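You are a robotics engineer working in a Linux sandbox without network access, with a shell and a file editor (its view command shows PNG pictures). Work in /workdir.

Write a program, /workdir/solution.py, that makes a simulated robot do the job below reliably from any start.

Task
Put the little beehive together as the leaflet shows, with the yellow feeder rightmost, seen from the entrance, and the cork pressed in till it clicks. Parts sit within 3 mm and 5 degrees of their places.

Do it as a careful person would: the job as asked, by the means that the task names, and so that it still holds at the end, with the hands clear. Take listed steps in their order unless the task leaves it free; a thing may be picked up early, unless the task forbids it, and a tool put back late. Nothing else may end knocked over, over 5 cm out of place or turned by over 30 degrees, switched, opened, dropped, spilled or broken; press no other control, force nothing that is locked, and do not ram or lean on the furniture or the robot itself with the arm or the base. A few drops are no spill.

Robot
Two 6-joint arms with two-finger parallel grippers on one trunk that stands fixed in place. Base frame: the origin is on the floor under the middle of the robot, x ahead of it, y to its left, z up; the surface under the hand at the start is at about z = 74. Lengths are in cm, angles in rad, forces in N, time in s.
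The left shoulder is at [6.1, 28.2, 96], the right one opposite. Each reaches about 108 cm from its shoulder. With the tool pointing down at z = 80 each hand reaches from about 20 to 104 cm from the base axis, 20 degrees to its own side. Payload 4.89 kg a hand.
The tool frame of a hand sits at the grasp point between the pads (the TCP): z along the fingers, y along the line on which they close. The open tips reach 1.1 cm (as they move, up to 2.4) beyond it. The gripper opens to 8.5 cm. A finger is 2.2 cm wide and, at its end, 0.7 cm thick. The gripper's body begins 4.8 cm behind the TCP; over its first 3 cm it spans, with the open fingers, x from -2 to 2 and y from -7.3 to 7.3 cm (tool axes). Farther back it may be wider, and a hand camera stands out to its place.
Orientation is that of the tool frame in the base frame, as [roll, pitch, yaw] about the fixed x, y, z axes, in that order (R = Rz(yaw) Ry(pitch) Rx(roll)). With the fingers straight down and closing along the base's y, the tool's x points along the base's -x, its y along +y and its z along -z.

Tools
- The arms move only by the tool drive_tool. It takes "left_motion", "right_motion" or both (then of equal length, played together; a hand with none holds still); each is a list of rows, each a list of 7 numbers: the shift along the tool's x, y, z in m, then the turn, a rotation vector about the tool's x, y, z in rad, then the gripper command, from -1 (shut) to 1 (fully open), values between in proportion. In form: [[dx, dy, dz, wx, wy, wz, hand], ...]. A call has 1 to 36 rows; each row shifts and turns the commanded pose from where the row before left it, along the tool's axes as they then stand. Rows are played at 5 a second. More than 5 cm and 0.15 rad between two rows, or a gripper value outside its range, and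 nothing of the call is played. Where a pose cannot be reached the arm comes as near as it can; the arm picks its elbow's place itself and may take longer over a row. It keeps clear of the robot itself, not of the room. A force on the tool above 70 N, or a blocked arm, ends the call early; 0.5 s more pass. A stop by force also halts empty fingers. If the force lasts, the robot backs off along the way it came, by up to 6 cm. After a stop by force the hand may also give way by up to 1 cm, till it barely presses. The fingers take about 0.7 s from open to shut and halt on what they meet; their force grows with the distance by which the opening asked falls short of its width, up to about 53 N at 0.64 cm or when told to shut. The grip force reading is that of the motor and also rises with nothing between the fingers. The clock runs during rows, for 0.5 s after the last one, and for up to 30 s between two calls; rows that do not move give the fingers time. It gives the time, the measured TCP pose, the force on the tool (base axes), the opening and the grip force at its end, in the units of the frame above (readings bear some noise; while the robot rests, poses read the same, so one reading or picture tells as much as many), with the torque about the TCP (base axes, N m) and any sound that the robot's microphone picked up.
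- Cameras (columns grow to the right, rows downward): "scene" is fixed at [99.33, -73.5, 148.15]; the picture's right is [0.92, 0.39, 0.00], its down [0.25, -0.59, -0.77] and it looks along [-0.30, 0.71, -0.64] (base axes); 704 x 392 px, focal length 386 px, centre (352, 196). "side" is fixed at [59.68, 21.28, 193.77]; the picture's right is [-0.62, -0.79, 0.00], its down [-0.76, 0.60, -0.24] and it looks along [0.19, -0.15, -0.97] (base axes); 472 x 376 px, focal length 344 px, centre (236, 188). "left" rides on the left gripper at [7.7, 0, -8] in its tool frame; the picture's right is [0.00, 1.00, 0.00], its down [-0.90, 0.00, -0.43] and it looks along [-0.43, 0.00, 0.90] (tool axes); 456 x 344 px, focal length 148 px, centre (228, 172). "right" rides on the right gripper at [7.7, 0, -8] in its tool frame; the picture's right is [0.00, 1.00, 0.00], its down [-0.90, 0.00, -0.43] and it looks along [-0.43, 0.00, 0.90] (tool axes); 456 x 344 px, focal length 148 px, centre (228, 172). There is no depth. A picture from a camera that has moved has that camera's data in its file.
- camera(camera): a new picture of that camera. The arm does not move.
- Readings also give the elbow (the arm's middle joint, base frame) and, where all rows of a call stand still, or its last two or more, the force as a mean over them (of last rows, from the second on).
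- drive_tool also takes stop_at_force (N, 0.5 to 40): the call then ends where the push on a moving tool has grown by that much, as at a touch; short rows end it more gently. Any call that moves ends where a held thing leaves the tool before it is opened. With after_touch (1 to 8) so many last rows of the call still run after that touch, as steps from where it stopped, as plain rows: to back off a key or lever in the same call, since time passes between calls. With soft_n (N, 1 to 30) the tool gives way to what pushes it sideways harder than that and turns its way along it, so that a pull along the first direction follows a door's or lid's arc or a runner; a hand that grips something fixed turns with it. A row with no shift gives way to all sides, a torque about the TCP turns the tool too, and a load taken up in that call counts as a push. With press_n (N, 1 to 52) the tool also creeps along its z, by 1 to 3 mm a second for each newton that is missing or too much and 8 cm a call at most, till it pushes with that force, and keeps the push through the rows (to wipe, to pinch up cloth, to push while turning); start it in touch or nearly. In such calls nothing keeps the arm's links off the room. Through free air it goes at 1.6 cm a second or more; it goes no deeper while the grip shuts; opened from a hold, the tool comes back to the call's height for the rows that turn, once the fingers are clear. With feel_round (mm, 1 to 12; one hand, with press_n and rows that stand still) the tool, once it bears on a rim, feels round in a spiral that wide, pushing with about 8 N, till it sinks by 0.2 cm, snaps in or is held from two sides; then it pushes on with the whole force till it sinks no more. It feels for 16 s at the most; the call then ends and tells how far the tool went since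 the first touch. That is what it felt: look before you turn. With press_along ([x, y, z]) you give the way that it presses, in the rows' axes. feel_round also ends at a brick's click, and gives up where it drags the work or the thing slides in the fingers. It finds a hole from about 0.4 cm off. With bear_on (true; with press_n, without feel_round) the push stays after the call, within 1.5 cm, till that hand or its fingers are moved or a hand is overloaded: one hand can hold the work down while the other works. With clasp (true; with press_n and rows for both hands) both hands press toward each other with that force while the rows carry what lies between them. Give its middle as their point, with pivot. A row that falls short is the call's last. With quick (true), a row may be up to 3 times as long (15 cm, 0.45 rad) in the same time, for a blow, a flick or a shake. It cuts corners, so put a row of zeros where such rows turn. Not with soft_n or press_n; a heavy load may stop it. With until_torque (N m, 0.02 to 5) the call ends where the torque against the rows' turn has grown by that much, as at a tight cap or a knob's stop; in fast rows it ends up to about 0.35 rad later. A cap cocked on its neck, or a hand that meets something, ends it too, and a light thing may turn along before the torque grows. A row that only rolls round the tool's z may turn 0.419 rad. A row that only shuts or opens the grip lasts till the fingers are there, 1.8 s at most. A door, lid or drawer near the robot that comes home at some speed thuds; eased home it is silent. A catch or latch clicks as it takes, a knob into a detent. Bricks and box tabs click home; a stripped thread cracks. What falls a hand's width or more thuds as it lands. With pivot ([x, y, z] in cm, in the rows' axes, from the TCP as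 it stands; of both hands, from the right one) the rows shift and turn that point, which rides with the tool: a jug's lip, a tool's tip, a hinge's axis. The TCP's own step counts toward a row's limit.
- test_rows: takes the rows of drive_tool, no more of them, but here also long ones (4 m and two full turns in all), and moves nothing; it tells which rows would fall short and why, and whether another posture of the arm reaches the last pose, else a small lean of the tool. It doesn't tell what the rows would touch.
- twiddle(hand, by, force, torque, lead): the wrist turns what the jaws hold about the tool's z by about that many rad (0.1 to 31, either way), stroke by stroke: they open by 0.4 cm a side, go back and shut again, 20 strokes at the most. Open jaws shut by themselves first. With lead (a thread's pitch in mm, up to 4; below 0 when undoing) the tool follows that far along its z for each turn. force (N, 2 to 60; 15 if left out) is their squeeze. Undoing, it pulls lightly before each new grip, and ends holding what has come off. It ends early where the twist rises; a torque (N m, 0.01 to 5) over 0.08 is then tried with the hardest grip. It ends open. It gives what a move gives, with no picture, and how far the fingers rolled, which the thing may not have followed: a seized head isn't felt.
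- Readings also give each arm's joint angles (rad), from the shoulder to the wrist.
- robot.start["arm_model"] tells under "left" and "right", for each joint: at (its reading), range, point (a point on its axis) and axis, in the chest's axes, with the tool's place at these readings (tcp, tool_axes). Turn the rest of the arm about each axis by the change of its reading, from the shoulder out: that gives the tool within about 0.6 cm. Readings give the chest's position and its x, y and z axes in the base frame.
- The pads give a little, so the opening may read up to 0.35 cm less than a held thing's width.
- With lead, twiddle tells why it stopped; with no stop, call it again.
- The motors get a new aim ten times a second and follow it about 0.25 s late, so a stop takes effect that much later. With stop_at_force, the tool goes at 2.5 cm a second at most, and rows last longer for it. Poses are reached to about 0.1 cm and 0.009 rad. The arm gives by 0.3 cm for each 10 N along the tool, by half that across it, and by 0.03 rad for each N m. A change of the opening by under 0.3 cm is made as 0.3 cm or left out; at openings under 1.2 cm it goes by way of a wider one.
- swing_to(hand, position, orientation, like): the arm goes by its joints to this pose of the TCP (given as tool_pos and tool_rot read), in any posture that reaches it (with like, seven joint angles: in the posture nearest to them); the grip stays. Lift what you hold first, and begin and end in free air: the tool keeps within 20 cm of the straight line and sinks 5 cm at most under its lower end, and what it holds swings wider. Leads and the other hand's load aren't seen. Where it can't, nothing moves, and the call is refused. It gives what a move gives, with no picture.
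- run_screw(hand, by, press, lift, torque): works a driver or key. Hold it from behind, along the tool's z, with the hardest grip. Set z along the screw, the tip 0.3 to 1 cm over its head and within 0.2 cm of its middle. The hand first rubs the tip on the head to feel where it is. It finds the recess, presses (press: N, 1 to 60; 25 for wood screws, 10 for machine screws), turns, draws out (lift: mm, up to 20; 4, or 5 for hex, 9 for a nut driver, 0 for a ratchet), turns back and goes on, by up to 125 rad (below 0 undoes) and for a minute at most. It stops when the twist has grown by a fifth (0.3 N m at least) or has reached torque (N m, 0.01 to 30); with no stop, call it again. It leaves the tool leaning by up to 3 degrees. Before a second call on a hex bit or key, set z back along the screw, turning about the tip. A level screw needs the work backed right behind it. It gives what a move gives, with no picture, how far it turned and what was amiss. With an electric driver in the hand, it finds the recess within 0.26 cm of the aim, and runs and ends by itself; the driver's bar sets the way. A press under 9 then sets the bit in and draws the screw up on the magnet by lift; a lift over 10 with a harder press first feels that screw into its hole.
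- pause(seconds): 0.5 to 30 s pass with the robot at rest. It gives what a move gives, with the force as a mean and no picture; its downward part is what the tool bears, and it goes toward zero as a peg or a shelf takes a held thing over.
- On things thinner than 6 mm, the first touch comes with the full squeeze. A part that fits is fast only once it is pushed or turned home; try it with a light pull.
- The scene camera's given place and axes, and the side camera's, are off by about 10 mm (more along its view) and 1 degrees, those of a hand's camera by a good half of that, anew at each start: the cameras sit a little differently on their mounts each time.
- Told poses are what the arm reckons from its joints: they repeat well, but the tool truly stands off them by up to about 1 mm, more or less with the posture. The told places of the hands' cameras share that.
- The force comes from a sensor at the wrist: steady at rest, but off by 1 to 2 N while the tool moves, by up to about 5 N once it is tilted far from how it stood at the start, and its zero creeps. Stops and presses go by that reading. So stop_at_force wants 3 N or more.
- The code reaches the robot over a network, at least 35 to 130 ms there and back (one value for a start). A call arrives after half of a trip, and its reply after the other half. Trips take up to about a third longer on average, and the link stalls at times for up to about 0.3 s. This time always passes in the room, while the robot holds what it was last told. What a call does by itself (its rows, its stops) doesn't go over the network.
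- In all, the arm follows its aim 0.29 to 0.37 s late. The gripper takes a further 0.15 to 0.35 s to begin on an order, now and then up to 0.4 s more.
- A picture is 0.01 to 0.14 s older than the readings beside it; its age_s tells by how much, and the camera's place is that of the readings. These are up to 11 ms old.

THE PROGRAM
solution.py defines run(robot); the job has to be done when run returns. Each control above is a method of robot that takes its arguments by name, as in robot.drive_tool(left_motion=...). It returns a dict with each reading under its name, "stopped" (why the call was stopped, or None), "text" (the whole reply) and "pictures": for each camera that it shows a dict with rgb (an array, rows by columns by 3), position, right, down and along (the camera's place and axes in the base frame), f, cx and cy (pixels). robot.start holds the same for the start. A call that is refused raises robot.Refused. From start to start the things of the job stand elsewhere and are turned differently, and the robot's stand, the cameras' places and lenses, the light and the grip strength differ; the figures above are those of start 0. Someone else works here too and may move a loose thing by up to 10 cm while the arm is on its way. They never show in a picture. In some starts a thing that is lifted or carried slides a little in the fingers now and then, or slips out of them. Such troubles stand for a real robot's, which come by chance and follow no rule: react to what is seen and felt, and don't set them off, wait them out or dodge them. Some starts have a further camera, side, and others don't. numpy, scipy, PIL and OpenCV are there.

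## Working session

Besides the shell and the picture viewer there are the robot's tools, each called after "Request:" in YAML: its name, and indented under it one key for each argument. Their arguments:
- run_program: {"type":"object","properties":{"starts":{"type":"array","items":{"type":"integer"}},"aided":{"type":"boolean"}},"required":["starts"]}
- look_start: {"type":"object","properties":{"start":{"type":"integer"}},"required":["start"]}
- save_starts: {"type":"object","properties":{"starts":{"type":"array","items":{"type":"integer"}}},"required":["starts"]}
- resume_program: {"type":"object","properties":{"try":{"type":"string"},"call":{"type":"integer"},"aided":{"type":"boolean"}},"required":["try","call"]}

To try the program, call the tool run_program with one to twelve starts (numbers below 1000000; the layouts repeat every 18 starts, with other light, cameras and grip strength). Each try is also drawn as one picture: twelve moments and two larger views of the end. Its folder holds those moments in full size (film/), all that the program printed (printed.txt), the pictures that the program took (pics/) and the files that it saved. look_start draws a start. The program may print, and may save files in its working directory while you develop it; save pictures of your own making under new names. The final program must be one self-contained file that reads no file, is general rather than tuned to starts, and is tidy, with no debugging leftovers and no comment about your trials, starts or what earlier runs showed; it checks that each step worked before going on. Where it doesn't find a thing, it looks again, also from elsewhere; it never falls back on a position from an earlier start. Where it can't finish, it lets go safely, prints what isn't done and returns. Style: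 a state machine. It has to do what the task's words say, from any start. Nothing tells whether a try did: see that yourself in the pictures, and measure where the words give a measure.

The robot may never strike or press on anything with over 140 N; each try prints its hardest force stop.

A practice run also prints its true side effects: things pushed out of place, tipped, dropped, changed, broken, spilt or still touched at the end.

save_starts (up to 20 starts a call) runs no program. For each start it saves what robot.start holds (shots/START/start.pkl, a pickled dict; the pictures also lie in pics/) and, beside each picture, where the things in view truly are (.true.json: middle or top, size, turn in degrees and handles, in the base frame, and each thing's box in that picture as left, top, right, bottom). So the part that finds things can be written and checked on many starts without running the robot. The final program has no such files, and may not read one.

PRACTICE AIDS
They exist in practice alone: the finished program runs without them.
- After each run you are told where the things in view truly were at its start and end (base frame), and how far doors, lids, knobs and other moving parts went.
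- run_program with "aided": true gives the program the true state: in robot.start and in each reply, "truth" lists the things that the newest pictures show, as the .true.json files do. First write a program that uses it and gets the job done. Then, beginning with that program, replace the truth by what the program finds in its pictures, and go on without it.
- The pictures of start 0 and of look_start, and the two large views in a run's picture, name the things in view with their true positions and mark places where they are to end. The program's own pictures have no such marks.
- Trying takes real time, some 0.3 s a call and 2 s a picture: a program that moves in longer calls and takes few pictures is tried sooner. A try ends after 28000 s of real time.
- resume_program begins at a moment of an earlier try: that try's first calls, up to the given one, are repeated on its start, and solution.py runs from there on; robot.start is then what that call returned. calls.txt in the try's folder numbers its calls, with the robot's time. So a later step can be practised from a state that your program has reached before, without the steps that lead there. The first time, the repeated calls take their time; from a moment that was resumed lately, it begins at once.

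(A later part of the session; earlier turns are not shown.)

```bash
cd /workdir && cat src/j_machine.py
```

```text
# -------------------------------------------------------------------------------- state machine

TOUR = ((72, 8, 0.0), (88, 8, 0.2), (88, 56, 0.2), (72, 56, 0.0))    # x, y and lean of the left hand's viewpoints
GOOD_MATCH, LEAST_MATCH = 0.55, 0.35
MOST_ATTEMPTS = 24      # at one step
MOST_STATIONS = 14      # places that one search looks at
SEAT_FORCE, DRAG_FORCE, CORK_FORCE = 5.0, 5.0, 52.0
STACK_PLAY = 0.5        # by which the top of the hive can shift over its floor, as each tier has some play
HEADROOMS = (11, 5, 0)  # over all known things, on which a missing part may lie
NUDGES = 0.14 * np.array([(0, 0), (1, 0), (-1, 0), (0, 1), (0, -1), (2, 0), (-2, 0), (1, 1), (-1, -1), (1, -1),
                          (-1, 1), (0, 2), (0, -2), (3, 0), (-3, 0)])     # along and across a part that won't go in


class State(enum.Enum):
    SURVEY = enum.auto()        # look over the table and find the parts
    SEARCH = enum.auto()        # look again, from elsewhere, for what is missing
    INSPECT = enum.auto()       # look at the hive from all sides after trouble there
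    CHOOSE = enum.auto()        # choose the next part, hand, grasp and goal
    APPROACH = enum.auto()      # go over the part and see where it stands now
    DRAG = enum.auto()          # pull a part that can't be taken into the open
    GRASP = enum.auto()
    CARRY = enum.auto()
    SEAT = enum.auto()          # lower the part into its place in the hive
    SET_DOWN = enum.auto()      # lower it onto the table
    TRUE_UP = enum.auto()       # draw the tiers into line by the roof
    PRESS = enum.auto()         # push the cork home
    CHECK = enum.auto()         # see whether the part sits where it should
    RECOVER = enum.auto()       # take stock after trouble
    FINISH = enum.auto()
    DONE = enum.auto()


AT_THE_HIVE = (State.CARRY, State.SEAT, State.TRUE_UP, State.PRESS, State.CHECK)


def levelled(thing):
    """The thing's pose, set upright on its support if it is nearly so, and the leeway for fitting it from there."""
    height = thing.pose[2, 3] - TABLE_HEIGHT
    level = min(thing.kind.levels, key=lambda each: abs(each - height))
    if abs(level - height) > 0.7 or tilt_of(thing.pose) > 0.08:
        return thing.pose, (0.2, 0.2, 0.1, 0.04, 0.04, 0.04)
    return upright(*thing.pose[:2, 3], TABLE_HEIGHT + level, yaw_of(thing.pose)), (0.3, 0.3, 0.08, 0.005, 0.005, 0.04)


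def misfit(thing, goal):
    """How far the thing's middle is off its goal sideways, and by how much it stands proud where it is highest."""
    off = thing.points - carried(goal, thing.kind.model.points)
    return np.linalg.norm(off[:, :2].mean(axis=0)), off[:, 2].max()


def slipped(view, thing, pads, others, canted):
    """A held thing's pose after a look at it: as it was, unless it has clearly moved between the pads.

    It may slide down; a tier, or a frame that is held near its end, may swing as it does, and a
    canted frame may stay askew.
    """
    place, tier = inverse(pads) @ thing.pose, thing.kind in TIERS
    give = np.outer((1, 0.1), (0.1, 0.1, 0.1) if tier else (0.02, 0.02, 0.03)).ravel()
    lever = abs(carried(place, thing.kind.model.middle)[1]) if thing.kind in RACK_OF else float(tier)

    def refit(drop, more, reaches=(12, 5, 2)):
        found = align(lambda pose: [edge_marks(view, [(thing.kind.model, place)], pose, others)],
                      pads @ shift(z=-drop), give + more, reaches)
        move = inverse(pads) @ found.pose
        return found.match, -move[2, 3], rotation_vector(move)

    options = [(max(refit(0, 0, (3, 2))[0], 0.3), np.eye(4))]
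    for swing, least, margin in [(0, 0.27, 0.08)] + [(0.02 + 0.06 * lever, 0.15 * (not tier), 0.14)] * int(lever >= 1):
        match, sunk, turned = refit(0.45, (0, 0, 0.5, swing, 0, 0))
        if sunk > least:
            slide = shift(z=-sunk) @ turn(x=turned[0] if swing else 0)
            options.append((match - margin - 0.3 * max(sunk - 0.7, 0), slide))
    if canted:
        match, _, turned = refit(0, (0, 0, 0.1, 0, 0.13, 0))
        options.append((match - 0.07, turn(y=turned[1])))
    return pads @ max(options, key=lambda each: each[0])[1] @ place


class Builder:
    """Builds the hive.  Each state is a method that returns the next state."""

    def __init__(self, robot):
        self.hands = [Hand(robot, name) for name in HANDS]
        self.scene = Scene()
        self.planner = Planner([hand.arm for hand in self.hands], self.scene)
        self.site = None        # where the hive is to stand
        self.plan = None
        self.first_view = None  # of the part that is about to be taken
        self.footings = []      # where the floor's middle was seen before a box hid it
        self.setbacks = 0       # since the part in the hand was taken
        self.in_doubt = False   # whether there was trouble at the hive since it was last inspected
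        self.attempts = 0       # since the hive last grew
        self.problem = None

    def run(self):
        """Goes from state to state; whatever goes wrong in one leads to RECOVER."""
        state = State.SURVEY
        while state is not State.DONE:
            try:
                state = getattr(self, state.name.lower())()
            except Exception as trouble:
                self.problem, self.attempts = str(trouble), self.attempts + 1
                if isinstance(trouble, Trouble) and trouble.lost:
                    self.scene.forget(trouble.lost)
                elif state in AT_THE_HIVE and self.plan.place is not None:
                    self.in_doubt = True
                state = State.DONE if state is State.FINISH else State.RECOVER

    @property
    def hand(self):
        return self.hands[self.plan.side]

    @property
    def goal(self):
        return self.plan.goal if self.plan.place is None else self.scene.floor.pose @ self.plan.place

    @property
    def skyline(self):
        return Skyline(self.scene.without(*(hand.held for hand in self.hands)))

    @property
    def failures(self):
        """How often the part at hand has given trouble."""
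        return sum(thing is self.plan.thing for thing, _ in self.planner.failed)

    @property
    def corked(self):
        """Whether the part at hand is the cork, and sticks in its hole: pulling it would lift the cover."""
        thing = self.plan.thing
        return (thing.kind is CORK and self.plan.place is not None and misfit(thing, self.goal)[0] < 0.9
                and thing.pose[2, 3] < self.goal[2, 3] + 1.3)

    def sought(self):
        return [kind for kind, count in INVENTORY.items() if len(self.scene.all(kind)) < count]

    def missing(self):
        return [kind for kind in self.sought() if kind.pinches]

    def go_warily(self, hand, goal_for):
        """Takes the hand to the pose that goal_for(skyline) gives, as high over the known things as it can."""
        for headroom in HEADROOMS:
            skyline = Skyline(self.scene.things, headroom)
            with contextlib.suppress(Trouble):
                return hand.travel(goal_for(skyline), skyline)

    def take_turn(self, hand):
        """Sends the other hand out of this one's way."""
        for other in self.hands:
            if other is not hand and apart(other.pose, other.rest)[0] > 2:
                if self.missing():
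                    self.go_warily(other, lambda _: other.rest)
                other.travel(other.rest, self.skyline)

    # ---- seeing

    def relocate(self, members, views, guess, tight, roam=True):
        """Fits things that move as one, each with its place in the first one's frame; False if they aren't seen.

        Where they aren't near the guess, somebody may have moved them: with roam, they are then sought round about.
        A hive that is hidden from these views is taken to stand where it stood.
        """
        lead = members[0][0]
        group = [(thing.kind.model, place) for thing, place in members
                 if place[2, 3] + thing.kind.model.high[2] > lead.kind.model.high[2] - 9]
        others = self.scene.solids(*(thing for thing, _ in members), *(hand.held for hand in self.hands))
        wide = (0.8, 0.8, *tight[2:5], 0.1)
        found = track(views, group, guess, others, tight, (wide, 0.1))
        if lead.place is not None and found.extent < LEAST_EXTENT:
            return True
        if roam and found.match < GOOD_MATCH and not lead.tipped:
            (x, y, z), kind, fixed = guess[:3, 3], lead.kind, others
            if lead.place is not None:      # a hive that was pushed has pushed its neighbours too
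                kind, fixed = dataclasses.replace(kind, levels=(z - TABLE_HEIGHT,)), [TABLE]
            twins = [twin.solid for twin in self.scene.all(lead.kind) if twin is not lead]
            for _, pose in self.scene.sightings(views, kind, (x - 14, x + 14, y - 14, y + 14), 1, fixed)[:2]:
                pose = min(alike_poses(kind, pose), key=lambda each: apart(each, guess)[1])
                other = fit(views, group, pose, others, wide, (5, 2))
                if other.match > max(found.match + 0.1, GOOD_MATCH) and not crowds(kind, other.pose, twins):
                    found = other
        paint = paint_match(views, lead.kind.model, found.pose, others) + 0.2 * (len(members) > 1)
        if found.match < LEAST_MATCH or found.match + paint < 0.7:
            return False
        for thing, place in members:
            thing.pose = found.pose @ place
        return True

    def locate(self, thing, views):
        """Updates a loose thing's pose from close views; False if they don't show it."""
        if thing.kind.loaded:
            return self.relocate([(thing, np.eye(4))] + self.scene.racked(thing), views, *levelled(thing))
        for rack in self.scene.all(RACK_OF.get(thing.kind)):
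            if thing in dict(self.scene.racked(rack)) and self.locate(rack, views):
                return self.relocate([(thing, np.eye(4))], views, thing.pose, (0.05, 0.05, 0.05, 0.005, 0.01, 0.01))
        return self.relocate([(thing, np.eye(4))], views, *levelled(thing))

    def locate_hive(self, views, give=0.1, roam=False):
        """Updates the hive's pose, which may be off by about give, from close views; False if they don't show it."""
        floor = self.scene.floor
        hive = sorted(self.scene.hive, key=lambda thing: (thing.kind not in TIERS, -thing.place[2, 3]))
        height = np.clip(floor.pose[2, 3], TABLE_HEIGHT - 0.15, TABLE_HEIGHT + 0.15)
        guess = upright(*floor.pose[:2, 3], height, yaw_of(floor.pose)) @ hive[0].place
        members = [(thing, inverse(hive[0].place) @ thing.place) for thing in hive]
        seen = self.relocate(members, views, guess, (give, give, give / 3, 0.001, 0.001, give / 10), roam)
        if apart(guess, hive[0].pose)[0] > 2 and len(hive) == 1:
            self.site = floor.place = None
            raise Trouble("the floor has been moved")
        if seen and hive[0] is floor:
            here = floor.pose[:2, 3]
            self.footings = [each for each in self.footings if np.linalg.norm(each - here) < 0.25] + [here]
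        return seen

    def look_holding(self):
        """Takes a picture, and sees in it whether the part has moved in the fingers."""
        hand, thing, view = self.hand, self.hand.held, self.hand.look()
        canted = thing.kind in RACK_OF and apart(self.plan.taking, self.plan.grasp)[1] > 0.1
        thing.pose = slipped(view, thing, hand.pads, self.scene.solids(thing), canted)
        hand.hold, view.carrying = inverse(hand.pose) @ thing.pose, [thing.solid]
        return view

    def go_beside(self, pose, things):
        """Brings the hand to a place beside this pose from which it has a good view of the things' top."""
        points = np.vstack([thing.points for thing in things])
        points = points[points[:, 2] > points[:, 2].max() - 3]
        solids = [thing.solid for thing in {*self.scene.hive, *things}]
        self.hand.travel(self.hand.vantage(pose, points, self.skyline, solids), self.skyline)

    def look_round(self, point):
        """Views of this point from three sides; what stands near it is located anew."""
        hand, views = self.hands[int(point[1] < 0)], []
        self.take_turn(hand)
        for heading in (1.4, 0, -1.4):
            self.go_warily(hand, functools.partial(hand.viewpoint, point, heading))
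            hand.set_opening(FULL_OPENING)
            views.append(hand.look())
        near = [thing for thing in self.scene.things if np.linalg.norm((thing.middle - point)[:2]) < 16]
        if any(thing.place is not None for thing in near):
            self.locate_hive(views, give=0.3, roam=True)
        for thing in near:
            if thing.place is None:
                self.locate(thing, views)
        return views

    def sits(self, thing, place, views):
        """Fits a part that is at about this place in the hive to the views; True if it is right in it."""
        goal = self.scene.floor.pose @ place
        found = track(views, [(thing.kind.model, np.eye(4))], goal, self.scene.solids(thing),
                      SNUG, ((0.6, 0.6, 1.0, 0.08, 0.08, 0.06), 0.18))
        if found.match < LEAST_MATCH:
            raise Trouble(f"the {thing.kind.name} isn't seen in its place", thing)
        thing.pose = found.pose
        aside, proud = misfit(thing, goal)
        return aside < 0.5 and proud < 0.3

    def count_in(self, thing, place):
        thing.pose, thing.place, self.attempts = self.scene.floor.pose @ place, place, 0

    def take_stock(self, views):
        """Counts the next part in if the views show that it has come to sit in its place, as a dropped one may."""
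        kind, place = STEPS[len(self.scene.hive) - 1]
        for thing in self.scene.loose(kind) if kind is not CORK else ():
            for each in alike_poses(kind, place):
                distance, angle = apart(thing.pose, self.scene.floor.pose @ each)
                if distance < 1.2 and angle < 0.15 and self.sits(thing, each, views):
                    self.count_in(thing, each)

    # ---- states

    def survey(self):
        views = []
        for hand, offset in zip(self.hands, (0, -64)):
            hand.set_opening(FULL_OPENING)
            pictures = [hand.picture()]
            self.take_turn(hand)
            for x, y, lean in TOUR if offset == 0 else TOUR[::-1]:
                hand.follow([tool_down(x, y + offset, TABLE_HEIGHT + 26.5, 0, lean)], step=4.5)
                pictures.append(hand.picture())
            hand.mount_error = mount_error(pictures)[0]
            hand.gain = light_gain([hand.view_of(picture, FULL_OPENING) for picture in pictures])
            views += [hand.view_of(picture, FULL_OPENING) for picture in pictures]
        for kind in INVENTORY:
            self.scene.discover(views, kind)
        if not self.scene.things:
            raise Trouble("nothing is seen on the table")
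        self.scene.outline_surface()
        return State.SEARCH if self.missing() else State.CHOOSE

    def search(self):
        stations, last = [np.array([x, y, TABLE_HEIGHT]) for x in (74, 96) for y in (-48, -16, 16, 48)], HANDY
        if self.scene.lost:
            last = self.scene.lost.middle
            stations.sort(key=lambda station: np.linalg.norm(station - last))
            stations.insert(0, np.r_[last[:2], min(last[2], self.skyline.grown[2][Skyline.cells(last)])])
        visited, views, guesses = [], [], []
        while stations and self.missing():
            visited.append(stations.pop(0))
            views += self.look_round(visited[-1])
            for kind in self.sought():
                doubtful = self.scene.discover(views, kind, visited)
                guesses += [(score, thing) for score, thing in doubtful if not thing.far_from(visited)]
                hints = [thing.middle for score, thing in doubtful if score > HINT_SCORE and thing.far_from(visited)]
                stations = hints[:len(visited) + len(stations) < MOST_STATIONS] + stations
        for _, thing in sorted(guesses, key=lambda each: np.linalg.norm((each[1].middle - last)[:2]) / 150 - each[0]):
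            if thing.kind.pinches and self.scene.has_room(thing):
                self.scene.things.append(thing)
        if self.missing():
            self.problem = "not found: " + ", ".join(kind.name for kind in self.missing())
            return State.FINISH
        if views and self.scene.hive and np.linalg.norm((visited[-1] - self.scene.floor.middle)[:2]) < 16:
            self.in_doubt = False
            self.take_stock(views[-3:])
        return State.CHOOSE

    def inspect(self):
        self.in_doubt = False
        top = max(thing.points[:, 2].max() for thing in self.scene.hive)
        self.take_stock(self.look_round(np.r_[self.scene.floor.pose[:2, 3], top]))
        return State.CHOOSE

    def choose(self):
        if len(self.scene.hive) > len(STEPS) or self.attempts > MOST_ATTEMPTS:
            return State.FINISH
        if self.in_doubt and self.scene.hive:
            return State.INSPECT
        if self.site is None:
            self.scene.outline_surface()
            self.site = self.planner.site()
        floor = self.scene.floor
        if floor.place is None and same_place(FLOOR, floor.pose, self.site, 1.5):
            floor.place = np.eye(4)
        plan = self.planner.next_move(self.site) or self.planner.last_resort()
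        if plan is None:
            self.problem = "no grasp and no way were found for the next part"
            self.attempts += MOST_ATTEMPTS // 3 + 1
            for thing in self.scene.loose(self.scene.next_kind):
                self.scene.forget(thing)
            return State.SEARCH if self.attempts <= MOST_ATTEMPTS else State.FINISH
        self.plan, self.setbacks, self.attempts = plan, 0, self.attempts + 1
        return State.APPROACH

    def approach(self):
        hand, thing, planned = self.hand, self.plan.thing, self.plan.thing.pose
        self.take_turn(hand)
        hand.travel(self.plan.way_in[0], self.skyline)
        hand.set_opening(self.plan.opening)
        self.first_view = hand.look()
        if not self.locate(thing, [self.first_view]):
            self.scene.forget(thing)
            return State.SEARCH
        if not same_place(thing.kind, planned, thing.pose, 1.0):
            return State.CHOOSE
        if self.plan.dragging or tilt_of(self.goal) > TIPPED:
            self.planner.awkward.append(thing.middle)
        return State.DRAG if self.plan.dragging else State.GRASP

    def drag(self):
        hand, thing, (entry, aim) = self.hand, self.plan.thing, self.plan.way_in
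        move = shift(*(self.goal - thing.pose)[:2, 3])
        hand.follow([raised(entry, hand.pose[2, 3] - entry[2, 3])])
        if hand.feel(raised(aim, -0.8), force=4):
            with contextlib.suppress(Trouble):
                hand.follow([move @ hand.pose], FEELING_STEP, **hand.pushing(DRAG_FORCE))
        thing.pose = self.goal
        hand.rise(self.skyline)
        self.scene.forget(thing)
        return State.SEARCH

    def grasp(self):
        hand, plan, thing = self.hand, self.plan, self.plan.thing
        entry, aim = plan.way_in
        hand.follow([raised(entry, hand.pose[2, 3] - entry[2, 3])])
        touched = hand.follow([entry, aim], FEELING_STEP, stop_at_force=4) and hand.pose[2, 3] > aim[2, 3] + 0.3
        view = hand.look()
        if touched or not self.locate(thing, [view]) or apart(aim, thing.pose @ plan.taking)[0] > 0.7:
            raise Trouble(f"the {thing.kind.name} wasn't between the fingers")
        if apart(aim, thing.pose @ plan.taking)[0] < 0.45:
            self.locate(thing, [self.first_view, view])
        if apart(hand.pose, thing.pose @ plan.taking)[0] > 0.2:
            hand.feel(thing.pose @ plan.taking, force=4)
        off = inverse(hand.pose) @ thing.pose @ plan.taking
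        hand.set_opening(0)
        if abs(hand.width - plan.pinch.width + 0.1) > 0.35:
            raise Trouble(f"the fingers didn't shut on the {thing.kind.name}")
        hand.take(thing, shift(off[0, 3], 0, off[2, 3]) @ turn(y=rotation_vector(off)[1]) @ inverse(plan.grasp))
        if self.corked:
            return State.PRESS
        hand.rise(self.skyline)
        self.look_holding()
        return State.CARRY

    def carry(self):
        hand = self.hand
        if self.plan.place is not None:
            self.go_beside(self.goal @ inverse(hand.hold), self.scene.hive)
            if not self.locate_hive([self.look_holding()], give=0.3) and not self.failures:
                raise Trouble("the hive isn't seen where it stood")
        hand.travel(self.goal @ inverse(hand.hold), self.skyline)
        return State.SET_DOWN if self.plan.place is None else State.PRESS if hand.held.kind is CORK else State.SEAT

    def lower(self, nudge=(0, 0)):
        """Brings the held part over its goal, and down to a touch."""
        hand = self.hand
        aim = self.goal @ shift(*nudge) @ inverse(hand.hold)
        hand.feel(raised(aim, hand.pose[2, 3] - aim[2, 3]), SEAT_FORCE)
        if hand.pose[2, 3] < aim[2, 3] + 1.3 or not hand.feel(raised(aim, 1.0), SEAT_FORCE):
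            hand.feel(raised(aim, -0.5), SEAT_FORCE, step=0.2)

    def release(self):
        self.hand.let_go(self.plan.release)
        self.hand.feel(raised(self.hand.pose, 3), force=8)

    def lay_down(self):
        """Lowers what the hand holds onto whatever is under it, and lets it go."""
        self.hand.feel(raised(self.hand.pose, TABLE_HEIGHT - 0.5 - self.hand.held.points[:, 2].min()), SEAT_FORCE)
        self.release()

    def seat(self):
        hand, thing, hanging = self.hand, self.plan.thing, self.plan.thing.kind in RACK_OF
        self.look_holding()
        around = list(NUDGES[:, ::-1] if hanging else NUDGES)
        nudges, lowest, allowed = around[:], np.inf, 0.7 if hanging else 0.33
        while nudges:
            nudge = nudges.pop(0)
            self.lower(nudge)
            if not hanging:
                self.look_holding()
            proud = thing.pose[2, 3] - self.goal[2, 3]
            if proud < allowed:
                if thing.kind is ROOF and self.footings:
                    return State.TRUE_UP
                self.release()
                return State.CHECK
            if proud < lowest - 0.5:
                nudges, lowest = [nudge + each for each in around[1:]], proud
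            allowed += 0.015
            hand.feel(raised(hand.pose, 0.9), force=14)
            self.look_holding()
        raise Trouble(f"the {thing.kind.name} doesn't go into its place")

    def true_up(self):
        """Rubs the roof round the floor's axis in ever smaller circles; the tiers under it follow and stay on it."""
        hand, axis = self.hand, np.mean(self.footings, axis=0)
        lean = self.goal[:2, 3] - axis
        if np.linalg.norm(lean) < 1.3 * STACK_PLAY:     # or else the floor too has been shifted
            centre = shift(*axis - hand.held.pose[:2, 3]) @ hand.pose
            for share in (1, 0.9, 0.8, 0.7):
                hand.spiral_in(centre, share * STACK_PLAY)
                if np.linalg.norm((hand.pose - centre)[:2, 3]) < 0.06:
                    break
            for thing in self.scene.hive:
                thing.pose = shift(*-lean) @ thing.pose
        self.release()
        return State.CHECK

    def set_down(self):
        hand, thing = self.hand, self.plan.thing
        self.look_holding()
        self.lower()
        if misfit(thing, self.goal)[1] > 1.2:
            raise Trouble(f"something is in the way of the {thing.kind.name}")
        self.release()
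        if not self.locate(thing, [hand.look()]):
            self.scene.forget(thing)
        return State.SEARCH if self.missing() else State.CHOOSE

    def press(self):
        hand = self.hand
        self.look_holding()
        self.lower()
        hand.push_down(CORK_FORCE, soft_n=SOFT_FORCE)
        if not hand.clicked and self.failures > 0:
            hand.push_down(CORK_FORCE, feel_round=4)
        self.release()
        hand.set_opening(0)
        hand.feel(self.goal @ self.plan.grasp, force=4, step=0.3)
        hand.push_down(CORK_FORCE, soft_n=SOFT_FORCE)
        self.release()
        return State.CHECK

    def check(self):
        hand, thing = self.hand, self.plan.thing
        thing.pose = self.goal
        if not (thing.kind is CORK and hand.clicked):
            views = [hand.look()]
            self.go_beside(raised(hand.pose, 2), [thing])
            views.append(hand.look())
            if not (self.sits(thing, self.plan.place, views)
                    or self.locate_hive(views) and self.sits(thing, self.plan.place, views)):
                raise Trouble(f"the {thing.kind.name} doesn't sit in its place")
            if thing.kind is CORK and self.failures < 3:
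                raise Trouble("the cork hasn't clicked")
        self.count_in(thing, self.plan.place)
        return State.CHOOSE

    def recover(self):
        if self.attempts > (3 if self.plan is None else MOST_ATTEMPTS):
            return State.FINISH
        if self.plan is None:
            return State.SEARCH if self.scene.things else State.SURVEY
        hand, thing = self.hand, self.plan.thing
        self.planner.failed.append((thing, self.plan.number))
        self.setbacks += 1
        if self.corked:
            hand.let_go(self.plan.release)
        if hand.held and self.setbacks == 1:
            hand.rise(self.skyline)
            if plan := self.planner.put_down(self.plan, self.scene.floor.pose if self.site is None else self.site):
                self.plan = plan
                return State.CARRY
        if hand.held:
            if self.setbacks == 3:
                hand.back_out()
            if self.setbacks <= 3:
                self.lay_down()
            self.scene.forget(thing)
        hand.let_go(hand.opening or min(self.plan.opening, self.plan.release))
        hand.rise(self.skyline)
        return State.SEARCH if self.missing() else State.CHOOSE

    def finish(self):
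        left = [kind.name for kind, _ in STEPS[max(len(self.scene.hive) - 1, 0):]]
        print(f"Not done ({self.problem}): {', '.join(left)}" if left else "The hive is built.")
        for hand in self.hands:
            with contextlib.suppress(Trouble):
                if hand.held:
                    self.lay_down()
            with contextlib.suppress(Trouble):
                hand.let_go(hand.opening or self.plan.release)
                hand.rise(self.skyline)
                hand.travel(hand.rest, self.skyline)
        return State.DONE


def run(robot):
    Builder(robot).run()
```

```bash
cd /workdir && cat src/h_plan.py
```

```text
# ------------------------------------------------------------------------------------- planning

CANTS = np.radians([0, -11, 11, -22, 22])
STAGING_COST = 2.5      # of setting a part down on the way, in the measure of the arms' strain
HANDY = np.array([76.0, 0.0, TABLE_HEIGHT])     # where both arms work with ease
MOVING_COST = 10.0      # of building elsewhere than where the floor stands
EASY_BUILD = 30.0       # the cost of a whole hive up to which no better site is sought


@functools.cache
def grasps(kind):
    """All ways to take a part of this kind: the pinches, the tool's poses in the part's frame, and drawbacks."""
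    ways = [(pinch, side, lean) for pinch in kind.pinches for side in (-np.pi / 2, np.pi / 2) for lean in pinch.leans]
    poses = [pinch.tips @ tool_down(0, 0, 1.1 * abs(np.sin(lean)), side, lean) @ shift(z=-tip_length(pinch.width))
             for pinch, side, lean in ways]
    return ([pinch for pinch, _, _ in ways], np.array(poses),
            np.array([pinch.drawback + (lean / 0.45) ** 2 for pinch, _, lean in ways]))


@dataclasses.dataclass
class Plan:
    """How one hand takes a thing to its goal."""
    thing: Thing
    side: int               # which hand
    number: int             # of the grasp
    taking: np.ndarray      # the tool's pose in the thing's frame as the fingers shut
    goal: np.ndarray
    opening: float          # when going down to take it
    release: float          # when letting go
    cost: float
    place: np.ndarray = None    # of the goal in the floor's frame, where it lies in the hive
    dragging: bool = False      # whether the shut finger tips drag it there instead

    @property
    def pinch(self):
        return grasps(self.thing.kind)[0][self.number]

    @property
    def grasp(self):
        return grasps(self.thing.kind)[1][self.number]

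    @property
    def way_in(self):
        """The last two poses on the way to taking the thing: from above, as far as the way it lies allows."""
        aim, across = self.thing.pose @ self.taking, (self.thing.pose @ self.pinch.tips)[:3, 0]
        return [shift(*3 * (UP if self.dragging else unit(UP - across * across[2]))) @ aim, aim]


def raised(poses, height):
    return shift(z=height) @ poses


def alike_poses(kind, pose):
    return [pose @ turn(z=angle) for angle in np.arange(kind.symmetry) * 2 * np.pi / kind.symmetry]


def entry_height(kind):
    """From how far above its place in the hive the part is lowered."""
    return kind.model.high[2] + LUG_DEPTH + 1.2 if kind in RACK_OF else {BLOCK: 3.5, CORK: 3.5}.get(kind, 2.2)


def finger_room(pinch, tool, own, solids):
    """The widest of the pinch's openings that has room at this pose, and what its tightness costs."""
    best = None, np.inf
    for rank, opening in enumerate(pinch.openings):
        hand = gripper(opening), tool
        gap = min(clearance(hand, solid) for solid in solids if solid is not TABLE)
        if min(gap, clearance(hand, own), clearance(hand, TABLE)) > 0.05:
            best = min(best, (opening, 0.2 * rank + 2.5 * max(0.7 - gap, 0)), key=lambda each: each[1])
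            if gap > 0.7:
                break
    return best


def cheapest(plans):
    return min(filter(None, plans), key=lambda plan: plan.cost, default=None)


class Planner:
    """Chooses hands, grasps and places."""

    def __init__(self, arms, scene):
        self.arms, self.scene = arms, scene
        self.failed = []        # (thing, number of the grasp) of attempts that went wrong
        self.awkward = []       # places from which a part couldn't be set on its feet
        self.in_hand = None     # the plan of a thing that is still held

    def reach_costs(self, kind, poses, lift, solids=()):
        """For each hand, each of the part's poses and each grasp: the arm's strain there and when lifted."""
        tools = np.array(poses)[:, None] @ grasps(kind)[1]
        return np.array([np.maximum(arm.strain(tools, solids), arm.strain(raised(tools, lift))) for arm in self.arms])

    def takings(self, thing, solids=()):
        """For each hand and grasp: the cost, and the tool's pose in the thing's frame.

        A narrow part that stands on the table may be taken with the fingers canted; it tips as they shut.
        """
        pinches, places, drawbacks = grasps(thing.kind)
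        narrow = min(thing.kind.model.high[:2]) < 1 and thing.pose[2, 3] < TABLE_HEIGHT + 0.5 and not thing.tipped
        cants = CANTS if narrow else CANTS[:1]
        middles = np.array([pinch.tips for pinch in pinches]) @ shift(z=0.7)
        ways = np.array([middles @ turn(y=cant) @ np.linalg.inv(middles) @ places for cant in cants])
        costs = np.array([np.maximum(arm.strain(thing.pose @ ways, solids), arm.strain(raised(thing.pose @ ways, 2)))
                          for arm in self.arms]) + 5 * np.abs(cants)[:, None] + drawbacks
        for number in (number for failed, number in self.failed if failed is thing):
            near = np.linalg.norm(middles[:, :3, 3] - middles[number, :3, 3], axis=1) < 1
            costs += 0.8 * near * (middles[:, :3, 0] @ middles[number, :3, 0]) ** 2
            costs[..., number] += 0.6
        if self.in_hand:
            costs[:] = np.inf
            costs[self.in_hand.side, 0, self.in_hand.number] = 0
        return costs.min(axis=1, keepdims=True), ways[costs.argmin(axis=1), np.arange(len(places))]

    def staleness(self, middles):
        """What it costs to leave a part at each of these places, for having proved awkward."""
        return sum(5.0 * (np.linalg.norm(middles - place, axis=-1) < 5) for place in self.awkward)

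    def placing_costs(self, kind, goal):
        return self.reach_costs(kind, alike_poses(kind, goal), entry_height(kind)).min(axis=1, keepdims=True)

    def access(self, thing, solids):
        """The least that it costs to take the thing among these solids."""
        costs, ways = self.takings(thing, solids)
        best = np.inf
        for side, _, number in zip(*np.unravel_index(np.argsort(costs, axis=None)[:80], costs.shape)):
            if costs[side, 0, number] < best:
                room = finger_room(grasps(thing.kind)[0][number], thing.pose @ ways[side, number], thing.solid, solids)
                best = min(best, costs[side, 0, number] + room[1])
        return best

    def transfer(self, thing, goals, lift, goal_costs=0.0):
        """The least awkward way to bring the thing to one of the goals, lowering it by lift; None if there is none."""
        kind, solids, skyline = thing.kind, self.scene.solids(thing), Skyline(self.scene.without(thing))
        pinches, places, _ = grasps(kind)
        costs, ways = self.takings(thing, solids)
        costs = costs + self.reach_costs(kind, goals, lift, solids) + np.reshape(goal_costs, (-1, 1))
        for arm, cost in zip(self.arms, costs):
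            rolls = arm.postures(np.array([thing.pose, *goals])[:, None] @ places)[1]
            cost += 0.1 * np.abs(rolls[1:] - rolls[0])
        room = functools.cache(lambda side, n: finger_room(pinches[n], thing.pose @ ways[side, n], thing.solid, solids))
        best, tried = None, np.zeros(len(pinches))
        for side, choice, number in zip(*np.unravel_index(np.argsort(costs, axis=None), costs.shape)):
            cost, goal, bound = costs[side, choice, number], goals[choice], best.cost - 0.2 if best else np.inf
            if cost >= bound or tried.sum() > 150:
                break
            opening, tightness = room(side, number)
            if cost + tightness >= bound or tried[number] > (60 if self.in_hand else 5):
                continue
            tried[number] += 1
            start, end = thing.pose @ ways[side, number], goal @ places[number]
            release, end_tightness = finger_room(pinches[number], end, (kind.model, goal), solids)
            cost += tightness + 0.3 * end_tightness
            body = body_points(opening, (kind.model, inverse(places[number])))
            if cost < bound and route(self.arms[side], skyline, body, start, end):
                best = Plan(thing, side, number, ways[side, number], goal, opening, release, cost)
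        return best

    def free_spots(self, thing, margin, rest=np.eye(4), added=(), ignored=()):
        """Poses on the table at which the thing would rest clear of the others by the margin."""
        free = Skyline([*self.scene.without(thing, *ignored), *added]).tops <= TABLE_HEIGHT
        room = cv2.distanceTransform(np.uint8(free), cv2.DIST_L2, 5) * self.scene.surface
        middles = np.argwhere(room[::2, ::2] > margin) * 2 + Skyline.CORNER
        outline, spots = carried(rest, thing.kind.model.points)[:, :2], []
        footprint = np.array(list(itertools.product(*np.linspace(outline.min(axis=0), outline.max(axis=0), 9).T)))
        for yaw in np.arange(24) * np.pi / 12:
            fits = room[Skyline.cells(middles[:, None] + footprint @ turn(z=yaw)[:2, :2].T)].min(axis=1) > margin
            spots.append(np.tile(upright(0, 0, TABLE_HEIGHT, yaw) @ rest, (fits.sum(), 1, 1)))
            spots[-1][:, :2, 3] += middles[fits]
        return np.vstack(spots)

    def staging(self, thing, site):
        """A plan that sets the thing down where it can be taken anew, beside the finished hive.

        A fallen part that can't be set on its feet at once is brought into the open as it lies, or onto
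        another side, so that it can be then.
        """
        kind, (_, places, drawbacks) = thing.kind, grasps(thing.kind)
        solids = [(each.model, site @ place) for each, place in [(FLOOR, np.eye(4))] + STEPS if each in TIERS]
        solids += self.scene.solids(thing, *self.scene.hive) if thing.tipped else []
        into_hive = drawbacks + self.placing_costs(kind, site @ dict(STEPS)[kind])
        onto_feet, onto_side = (np.where(sign * places[:, 2, 2] > 0.6, drawbacks, np.inf) for sign in (-1, 1))
        feet, *sides, back = rests(kind)
        as_it_lies = [rest for rest in sides + [back] if thing.tipped and tilt_of(rest @ inverse(thing.pose)) < 0.8][:1]
        sides = [side for side in sides if thing.tipped and tilt_of(side @ inverse(thing.pose)) >= 0.8]
        for lying, onward in (([feet], into_hive), (as_it_lies, onto_feet), (sides, onto_feet),
                              (as_it_lies, onto_side)):
            for margin in (4.5, 2.5, 1.5) if lying else ():
                spots = np.vstack([self.free_spots(thing, margin, rest, [Thing(FLOOR, site)]) for rest in lying])
                spots = np.random.default_rng(0).permutation(spots)[:150 * (1 + 2 * thing.tipped)]
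                if len(spots):
                    costs = (onward + self.reach_costs(kind, spots, 4, solids)).min(axis=(0, 2))
                    brink = 0.1 * np.maximum(self.scene.depth[0] + 10 - spots[:, 0, 3], 0)
                    stale = self.staleness((spots @ shift(*kind.model.middle))[:, :3, 3])
                    if plan := self.transfer(thing, spots, 3, costs + brink + stale + STAGING_COST):
                        return plan
        return None

    def drags(self, thing, on_hive):
        """Level moves that would bring a part into the open, each with its cost, the cheapest first."""
        solids, moves = self.scene.solids(thing), []
        for angle in np.arange(16) * np.pi / 8:
            bumps = 0.0
            for length in (0.6, 1.2, 1.8, 2.5) if on_hive else np.arange(1.5, 31, 1.5):
                move = length * np.array([np.cos(angle), np.sin(angle), 0])
                moved = Thing(thing.kind, shift(*move) @ thing.pose)
                gap = min(clearance(moved.solid, solid, 4) for solid in solids if solid is not TABLE)
                bumps += 10 * max(-gap, 0)
                if not on_hive and (bumps > 20 or not self.scene.surface[Skyline.cells(moved.middle)]):
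                    break
                if length == 2.5 or length % 4.5 == 0:
                    cost = bumps - gap + 0.1 * length + 0.2 * np.linalg.norm(moved.middle - HANDY)
                    access = 0 if on_hive else min(self.access(moved, solids), 16)
                    moves.append((cost + access + self.staleness(moved.middle), move))
        return sorted(moves, key=lambda each: each[0])

    def dragging(self, thing):
        """A plan that drags a part which can't be taken into the open; None if there is none."""
        solids, skyline = self.scene.solids(thing), Skyline(self.scene.things)
        depth = cast([thing.solid], thing.middle + 20 * UP, -UP[None])[0][0]
        on_hive = crowds(thing.kind, thing.pose, [self.scene.floor.solid])
        if not np.isfinite(depth) or on_hive and thing.kind not in (BLOCK, CORK):
            return None
        tools = np.array([tool_down(*thing.middle + (20 - depth) * UP, yaw, lean) @ shift(z=-tip_length(0))
                          for lean in (0, 0.4, 0.8) for yaw in np.arange(12) * np.pi / 6])
        for cost, move in self.drags(thing, on_hive):
            ways = np.array([shift(*share * move) @ tools for share in np.linspace(0, 1, 7)] + [raised(tools, 3)])
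            strains = np.array([arm.strain(ways, solids).max(axis=0) for arm in self.arms]) + np.arange(len(tools)) / 20
            for side, number in zip(*np.unravel_index(np.argsort(strains, axis=None), strains.shape)):
                way = ways[:, number]
                if (np.isfinite(strains[side, number])
                        and all(clearance((gripper(0), tool), solid) > 0.2 for tool in way for solid in solids)
                        and route(self.arms[side], skyline, body_points(FULL_OPENING), way[-1], way[-2])):
                    return Plan(thing, side, 0, inverse(thing.pose) @ tools[number], shift(*move) @ thing.pose,
                                0, 0, cost, dragging=True)
        return None

    def floor_move(self, site):
        """The next move that brings the floor to the site: small parts that are in the way go first."""
        for thing in self.scene.all(BLOCK, CORK):
            if clearance((FLOOR.model, site), thing.solid) < 1:
                return self.staging(thing, site)
        return self.transfer(self.scene.floor, [site], 3)

    def tidying(self, next_kind):
        """A plan for a part that has fallen over, or has fallen onto the hive before its turn."""
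        floor = self.scene.floor
        for thing in self.scene.without(*self.scene.hive):
            astray = thing.kind is not next_kind and crowds(thing.kind, thing.pose, [floor.solid])
            if thing.kind.pinches and (thing.tipped or astray) and (plan := self.staging(thing, floor.pose)):
                return plan
        return None

    def rescue(self, step):
        """A plan that fetches a part from behind the hive before this step's tier bars the way to it."""
        site, kinds = self.scene.floor.pose, [kind for kind, _ in STEPS]
        built = [(kind.model, site @ place) for kind, place in STEPS]
        for thing in self.scene.without(*self.scene.hive):
            if thing.kind in kinds[step + 1:] and apart(thing.pose, site)[0] < 35:
                due = len(kinds) - 1 - kinds[::-1].index(thing.kind)
                now = self.access(thing, self.scene.solids(thing))
                soon = self.access(thing, self.scene.solids(thing) + [built[step]])
                later = self.access(thing, self.scene.solids(thing, *self.scene.all(*kinds[:due])) + built[:due])
                if soon > now + 1 and later > now + STAGING_COST and (plan := self.staging(thing, site)):
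                    return plan
        return None

    def put_down(self, plan, site):
        """A plan that frees the hand of what it holds by this plan; None if there is none."""
        planner = Planner(self.arms, self.scene)
        planner.in_hand, planner.awkward = plan, self.awkward + [carried(plan.goal, plan.thing.kind.model.middle)]
        if plan.thing.kind is FLOOR:
            return planner.transfer(plan.thing, [*self.free_spots(plan.thing, 1.5)[::10], site], 3)
        return planner.staging(plan.thing, site)

    def next_move(self, site):
        """The next plan on the way to a hive at this site; None if there is none."""
        floor = self.scene.floor
        if floor.place is None:
            return self.floor_move(site)
        step = len(self.scene.hive) - 1
        kind, place = STEPS[step]
        if plan := self.tidying(kind) or kind in (DEEP_BOX, SHALLOW_BOX) and self.rescue(step):
            return plan
        things = [thing for thing in self.scene.loose(kind) if not thing.tipped]
        on_hive = [thing for thing in things if crowds(kind, thing.pose, [floor.solid])]
        goals = alike_poses(kind, floor.pose @ place)
        plan = cheapest(self.transfer(thing, goals, entry_height(kind)) for thing in on_hive or things)
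        if plan:
            plan.place = inverse(floor.pose) @ plan.goal
        if not plan or plan.cost > STAGING_COST + 1.5 and not on_hive:
            plan = cheapest([plan] + [self.staging(thing, floor.pose) for thing in on_hive or things])
        return plan

    def last_resort(self):
        """A plan that shifts a part for which there is no other: the next one, or one in the way of the floor."""
        kinds = [self.scene.next_kind] if self.scene.hive else [BLOCK, CORK]
        return cheapest(self.dragging(thing) for kind in kinds for thing in self.scene.loose(kind))

    def rehearse(self, site):
        """What it would cost to build the whole hive at this site; steps that can't be done count dearly."""
        scene, total = self.scene.copy(), 0.0
        planner = Planner(self.arms, scene)
        for _ in range(len(STEPS) + 8):
            if scene.floor.place is None and same_place(FLOOR, scene.floor.pose, site, 1.5):
                scene.floor.place = np.eye(4)
            plan = len(scene.hive) <= len(STEPS) and (planner.next_move(site) or planner.last_resort())
            if not plan:
                break
            plan.thing.pose, plan.thing.place, total = plan.goal, plan.place, total + plan.cost + plan.cost ** 2 / 5
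        return total + 100 * (len(STEPS) + 1 - len(scene.hive))

    def site_strain(self, site):
        """About how awkward it is for the arms to put the parts together at this site."""
        return sum((self.placing_costs(kind, site @ place) + grasps(kind)[2]).min(axis=(1, 2)).clip(0, 4).mean()
                   * INVENTORY[kind] for kind, place in dict(STEPS).items())

    def site(self):
        """Where to build: where the floor stands, unless the arms work much more easily elsewhere."""
        floor, small = self.scene.floor, self.scene.all(BLOCK, CORK)
        options = [(self.rehearse(floor.pose), floor.pose)]
        if options[0][0] > EASY_BUILD:
            spots = self.free_spots(floor, 1.9, ignored=small)
            spots = sorted(spots, key=lambda spot: np.hypot(*spot[:2, 3] * [1, 2]) + 10 * abs(spot[0, 0]))[:300:2]
            in_the_way = [sum(clearance((FLOOR.model, spot), thing.solid) < 1 for thing in small) for spot in spots]
            costs = [self.site_strain(spot) + STAGING_COST * count for spot, count in zip(spots, in_the_way)]
            for index in np.argsort(costs):
                if len(options) < 6 and not any(same_place(FLOOR, spots[index], site, 3) for _, site in options):
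                    options.append((self.rehearse(spots[index]) + MOVING_COST, spots[index]))
        return min(options, key=lambda each: each[0])[1]
```

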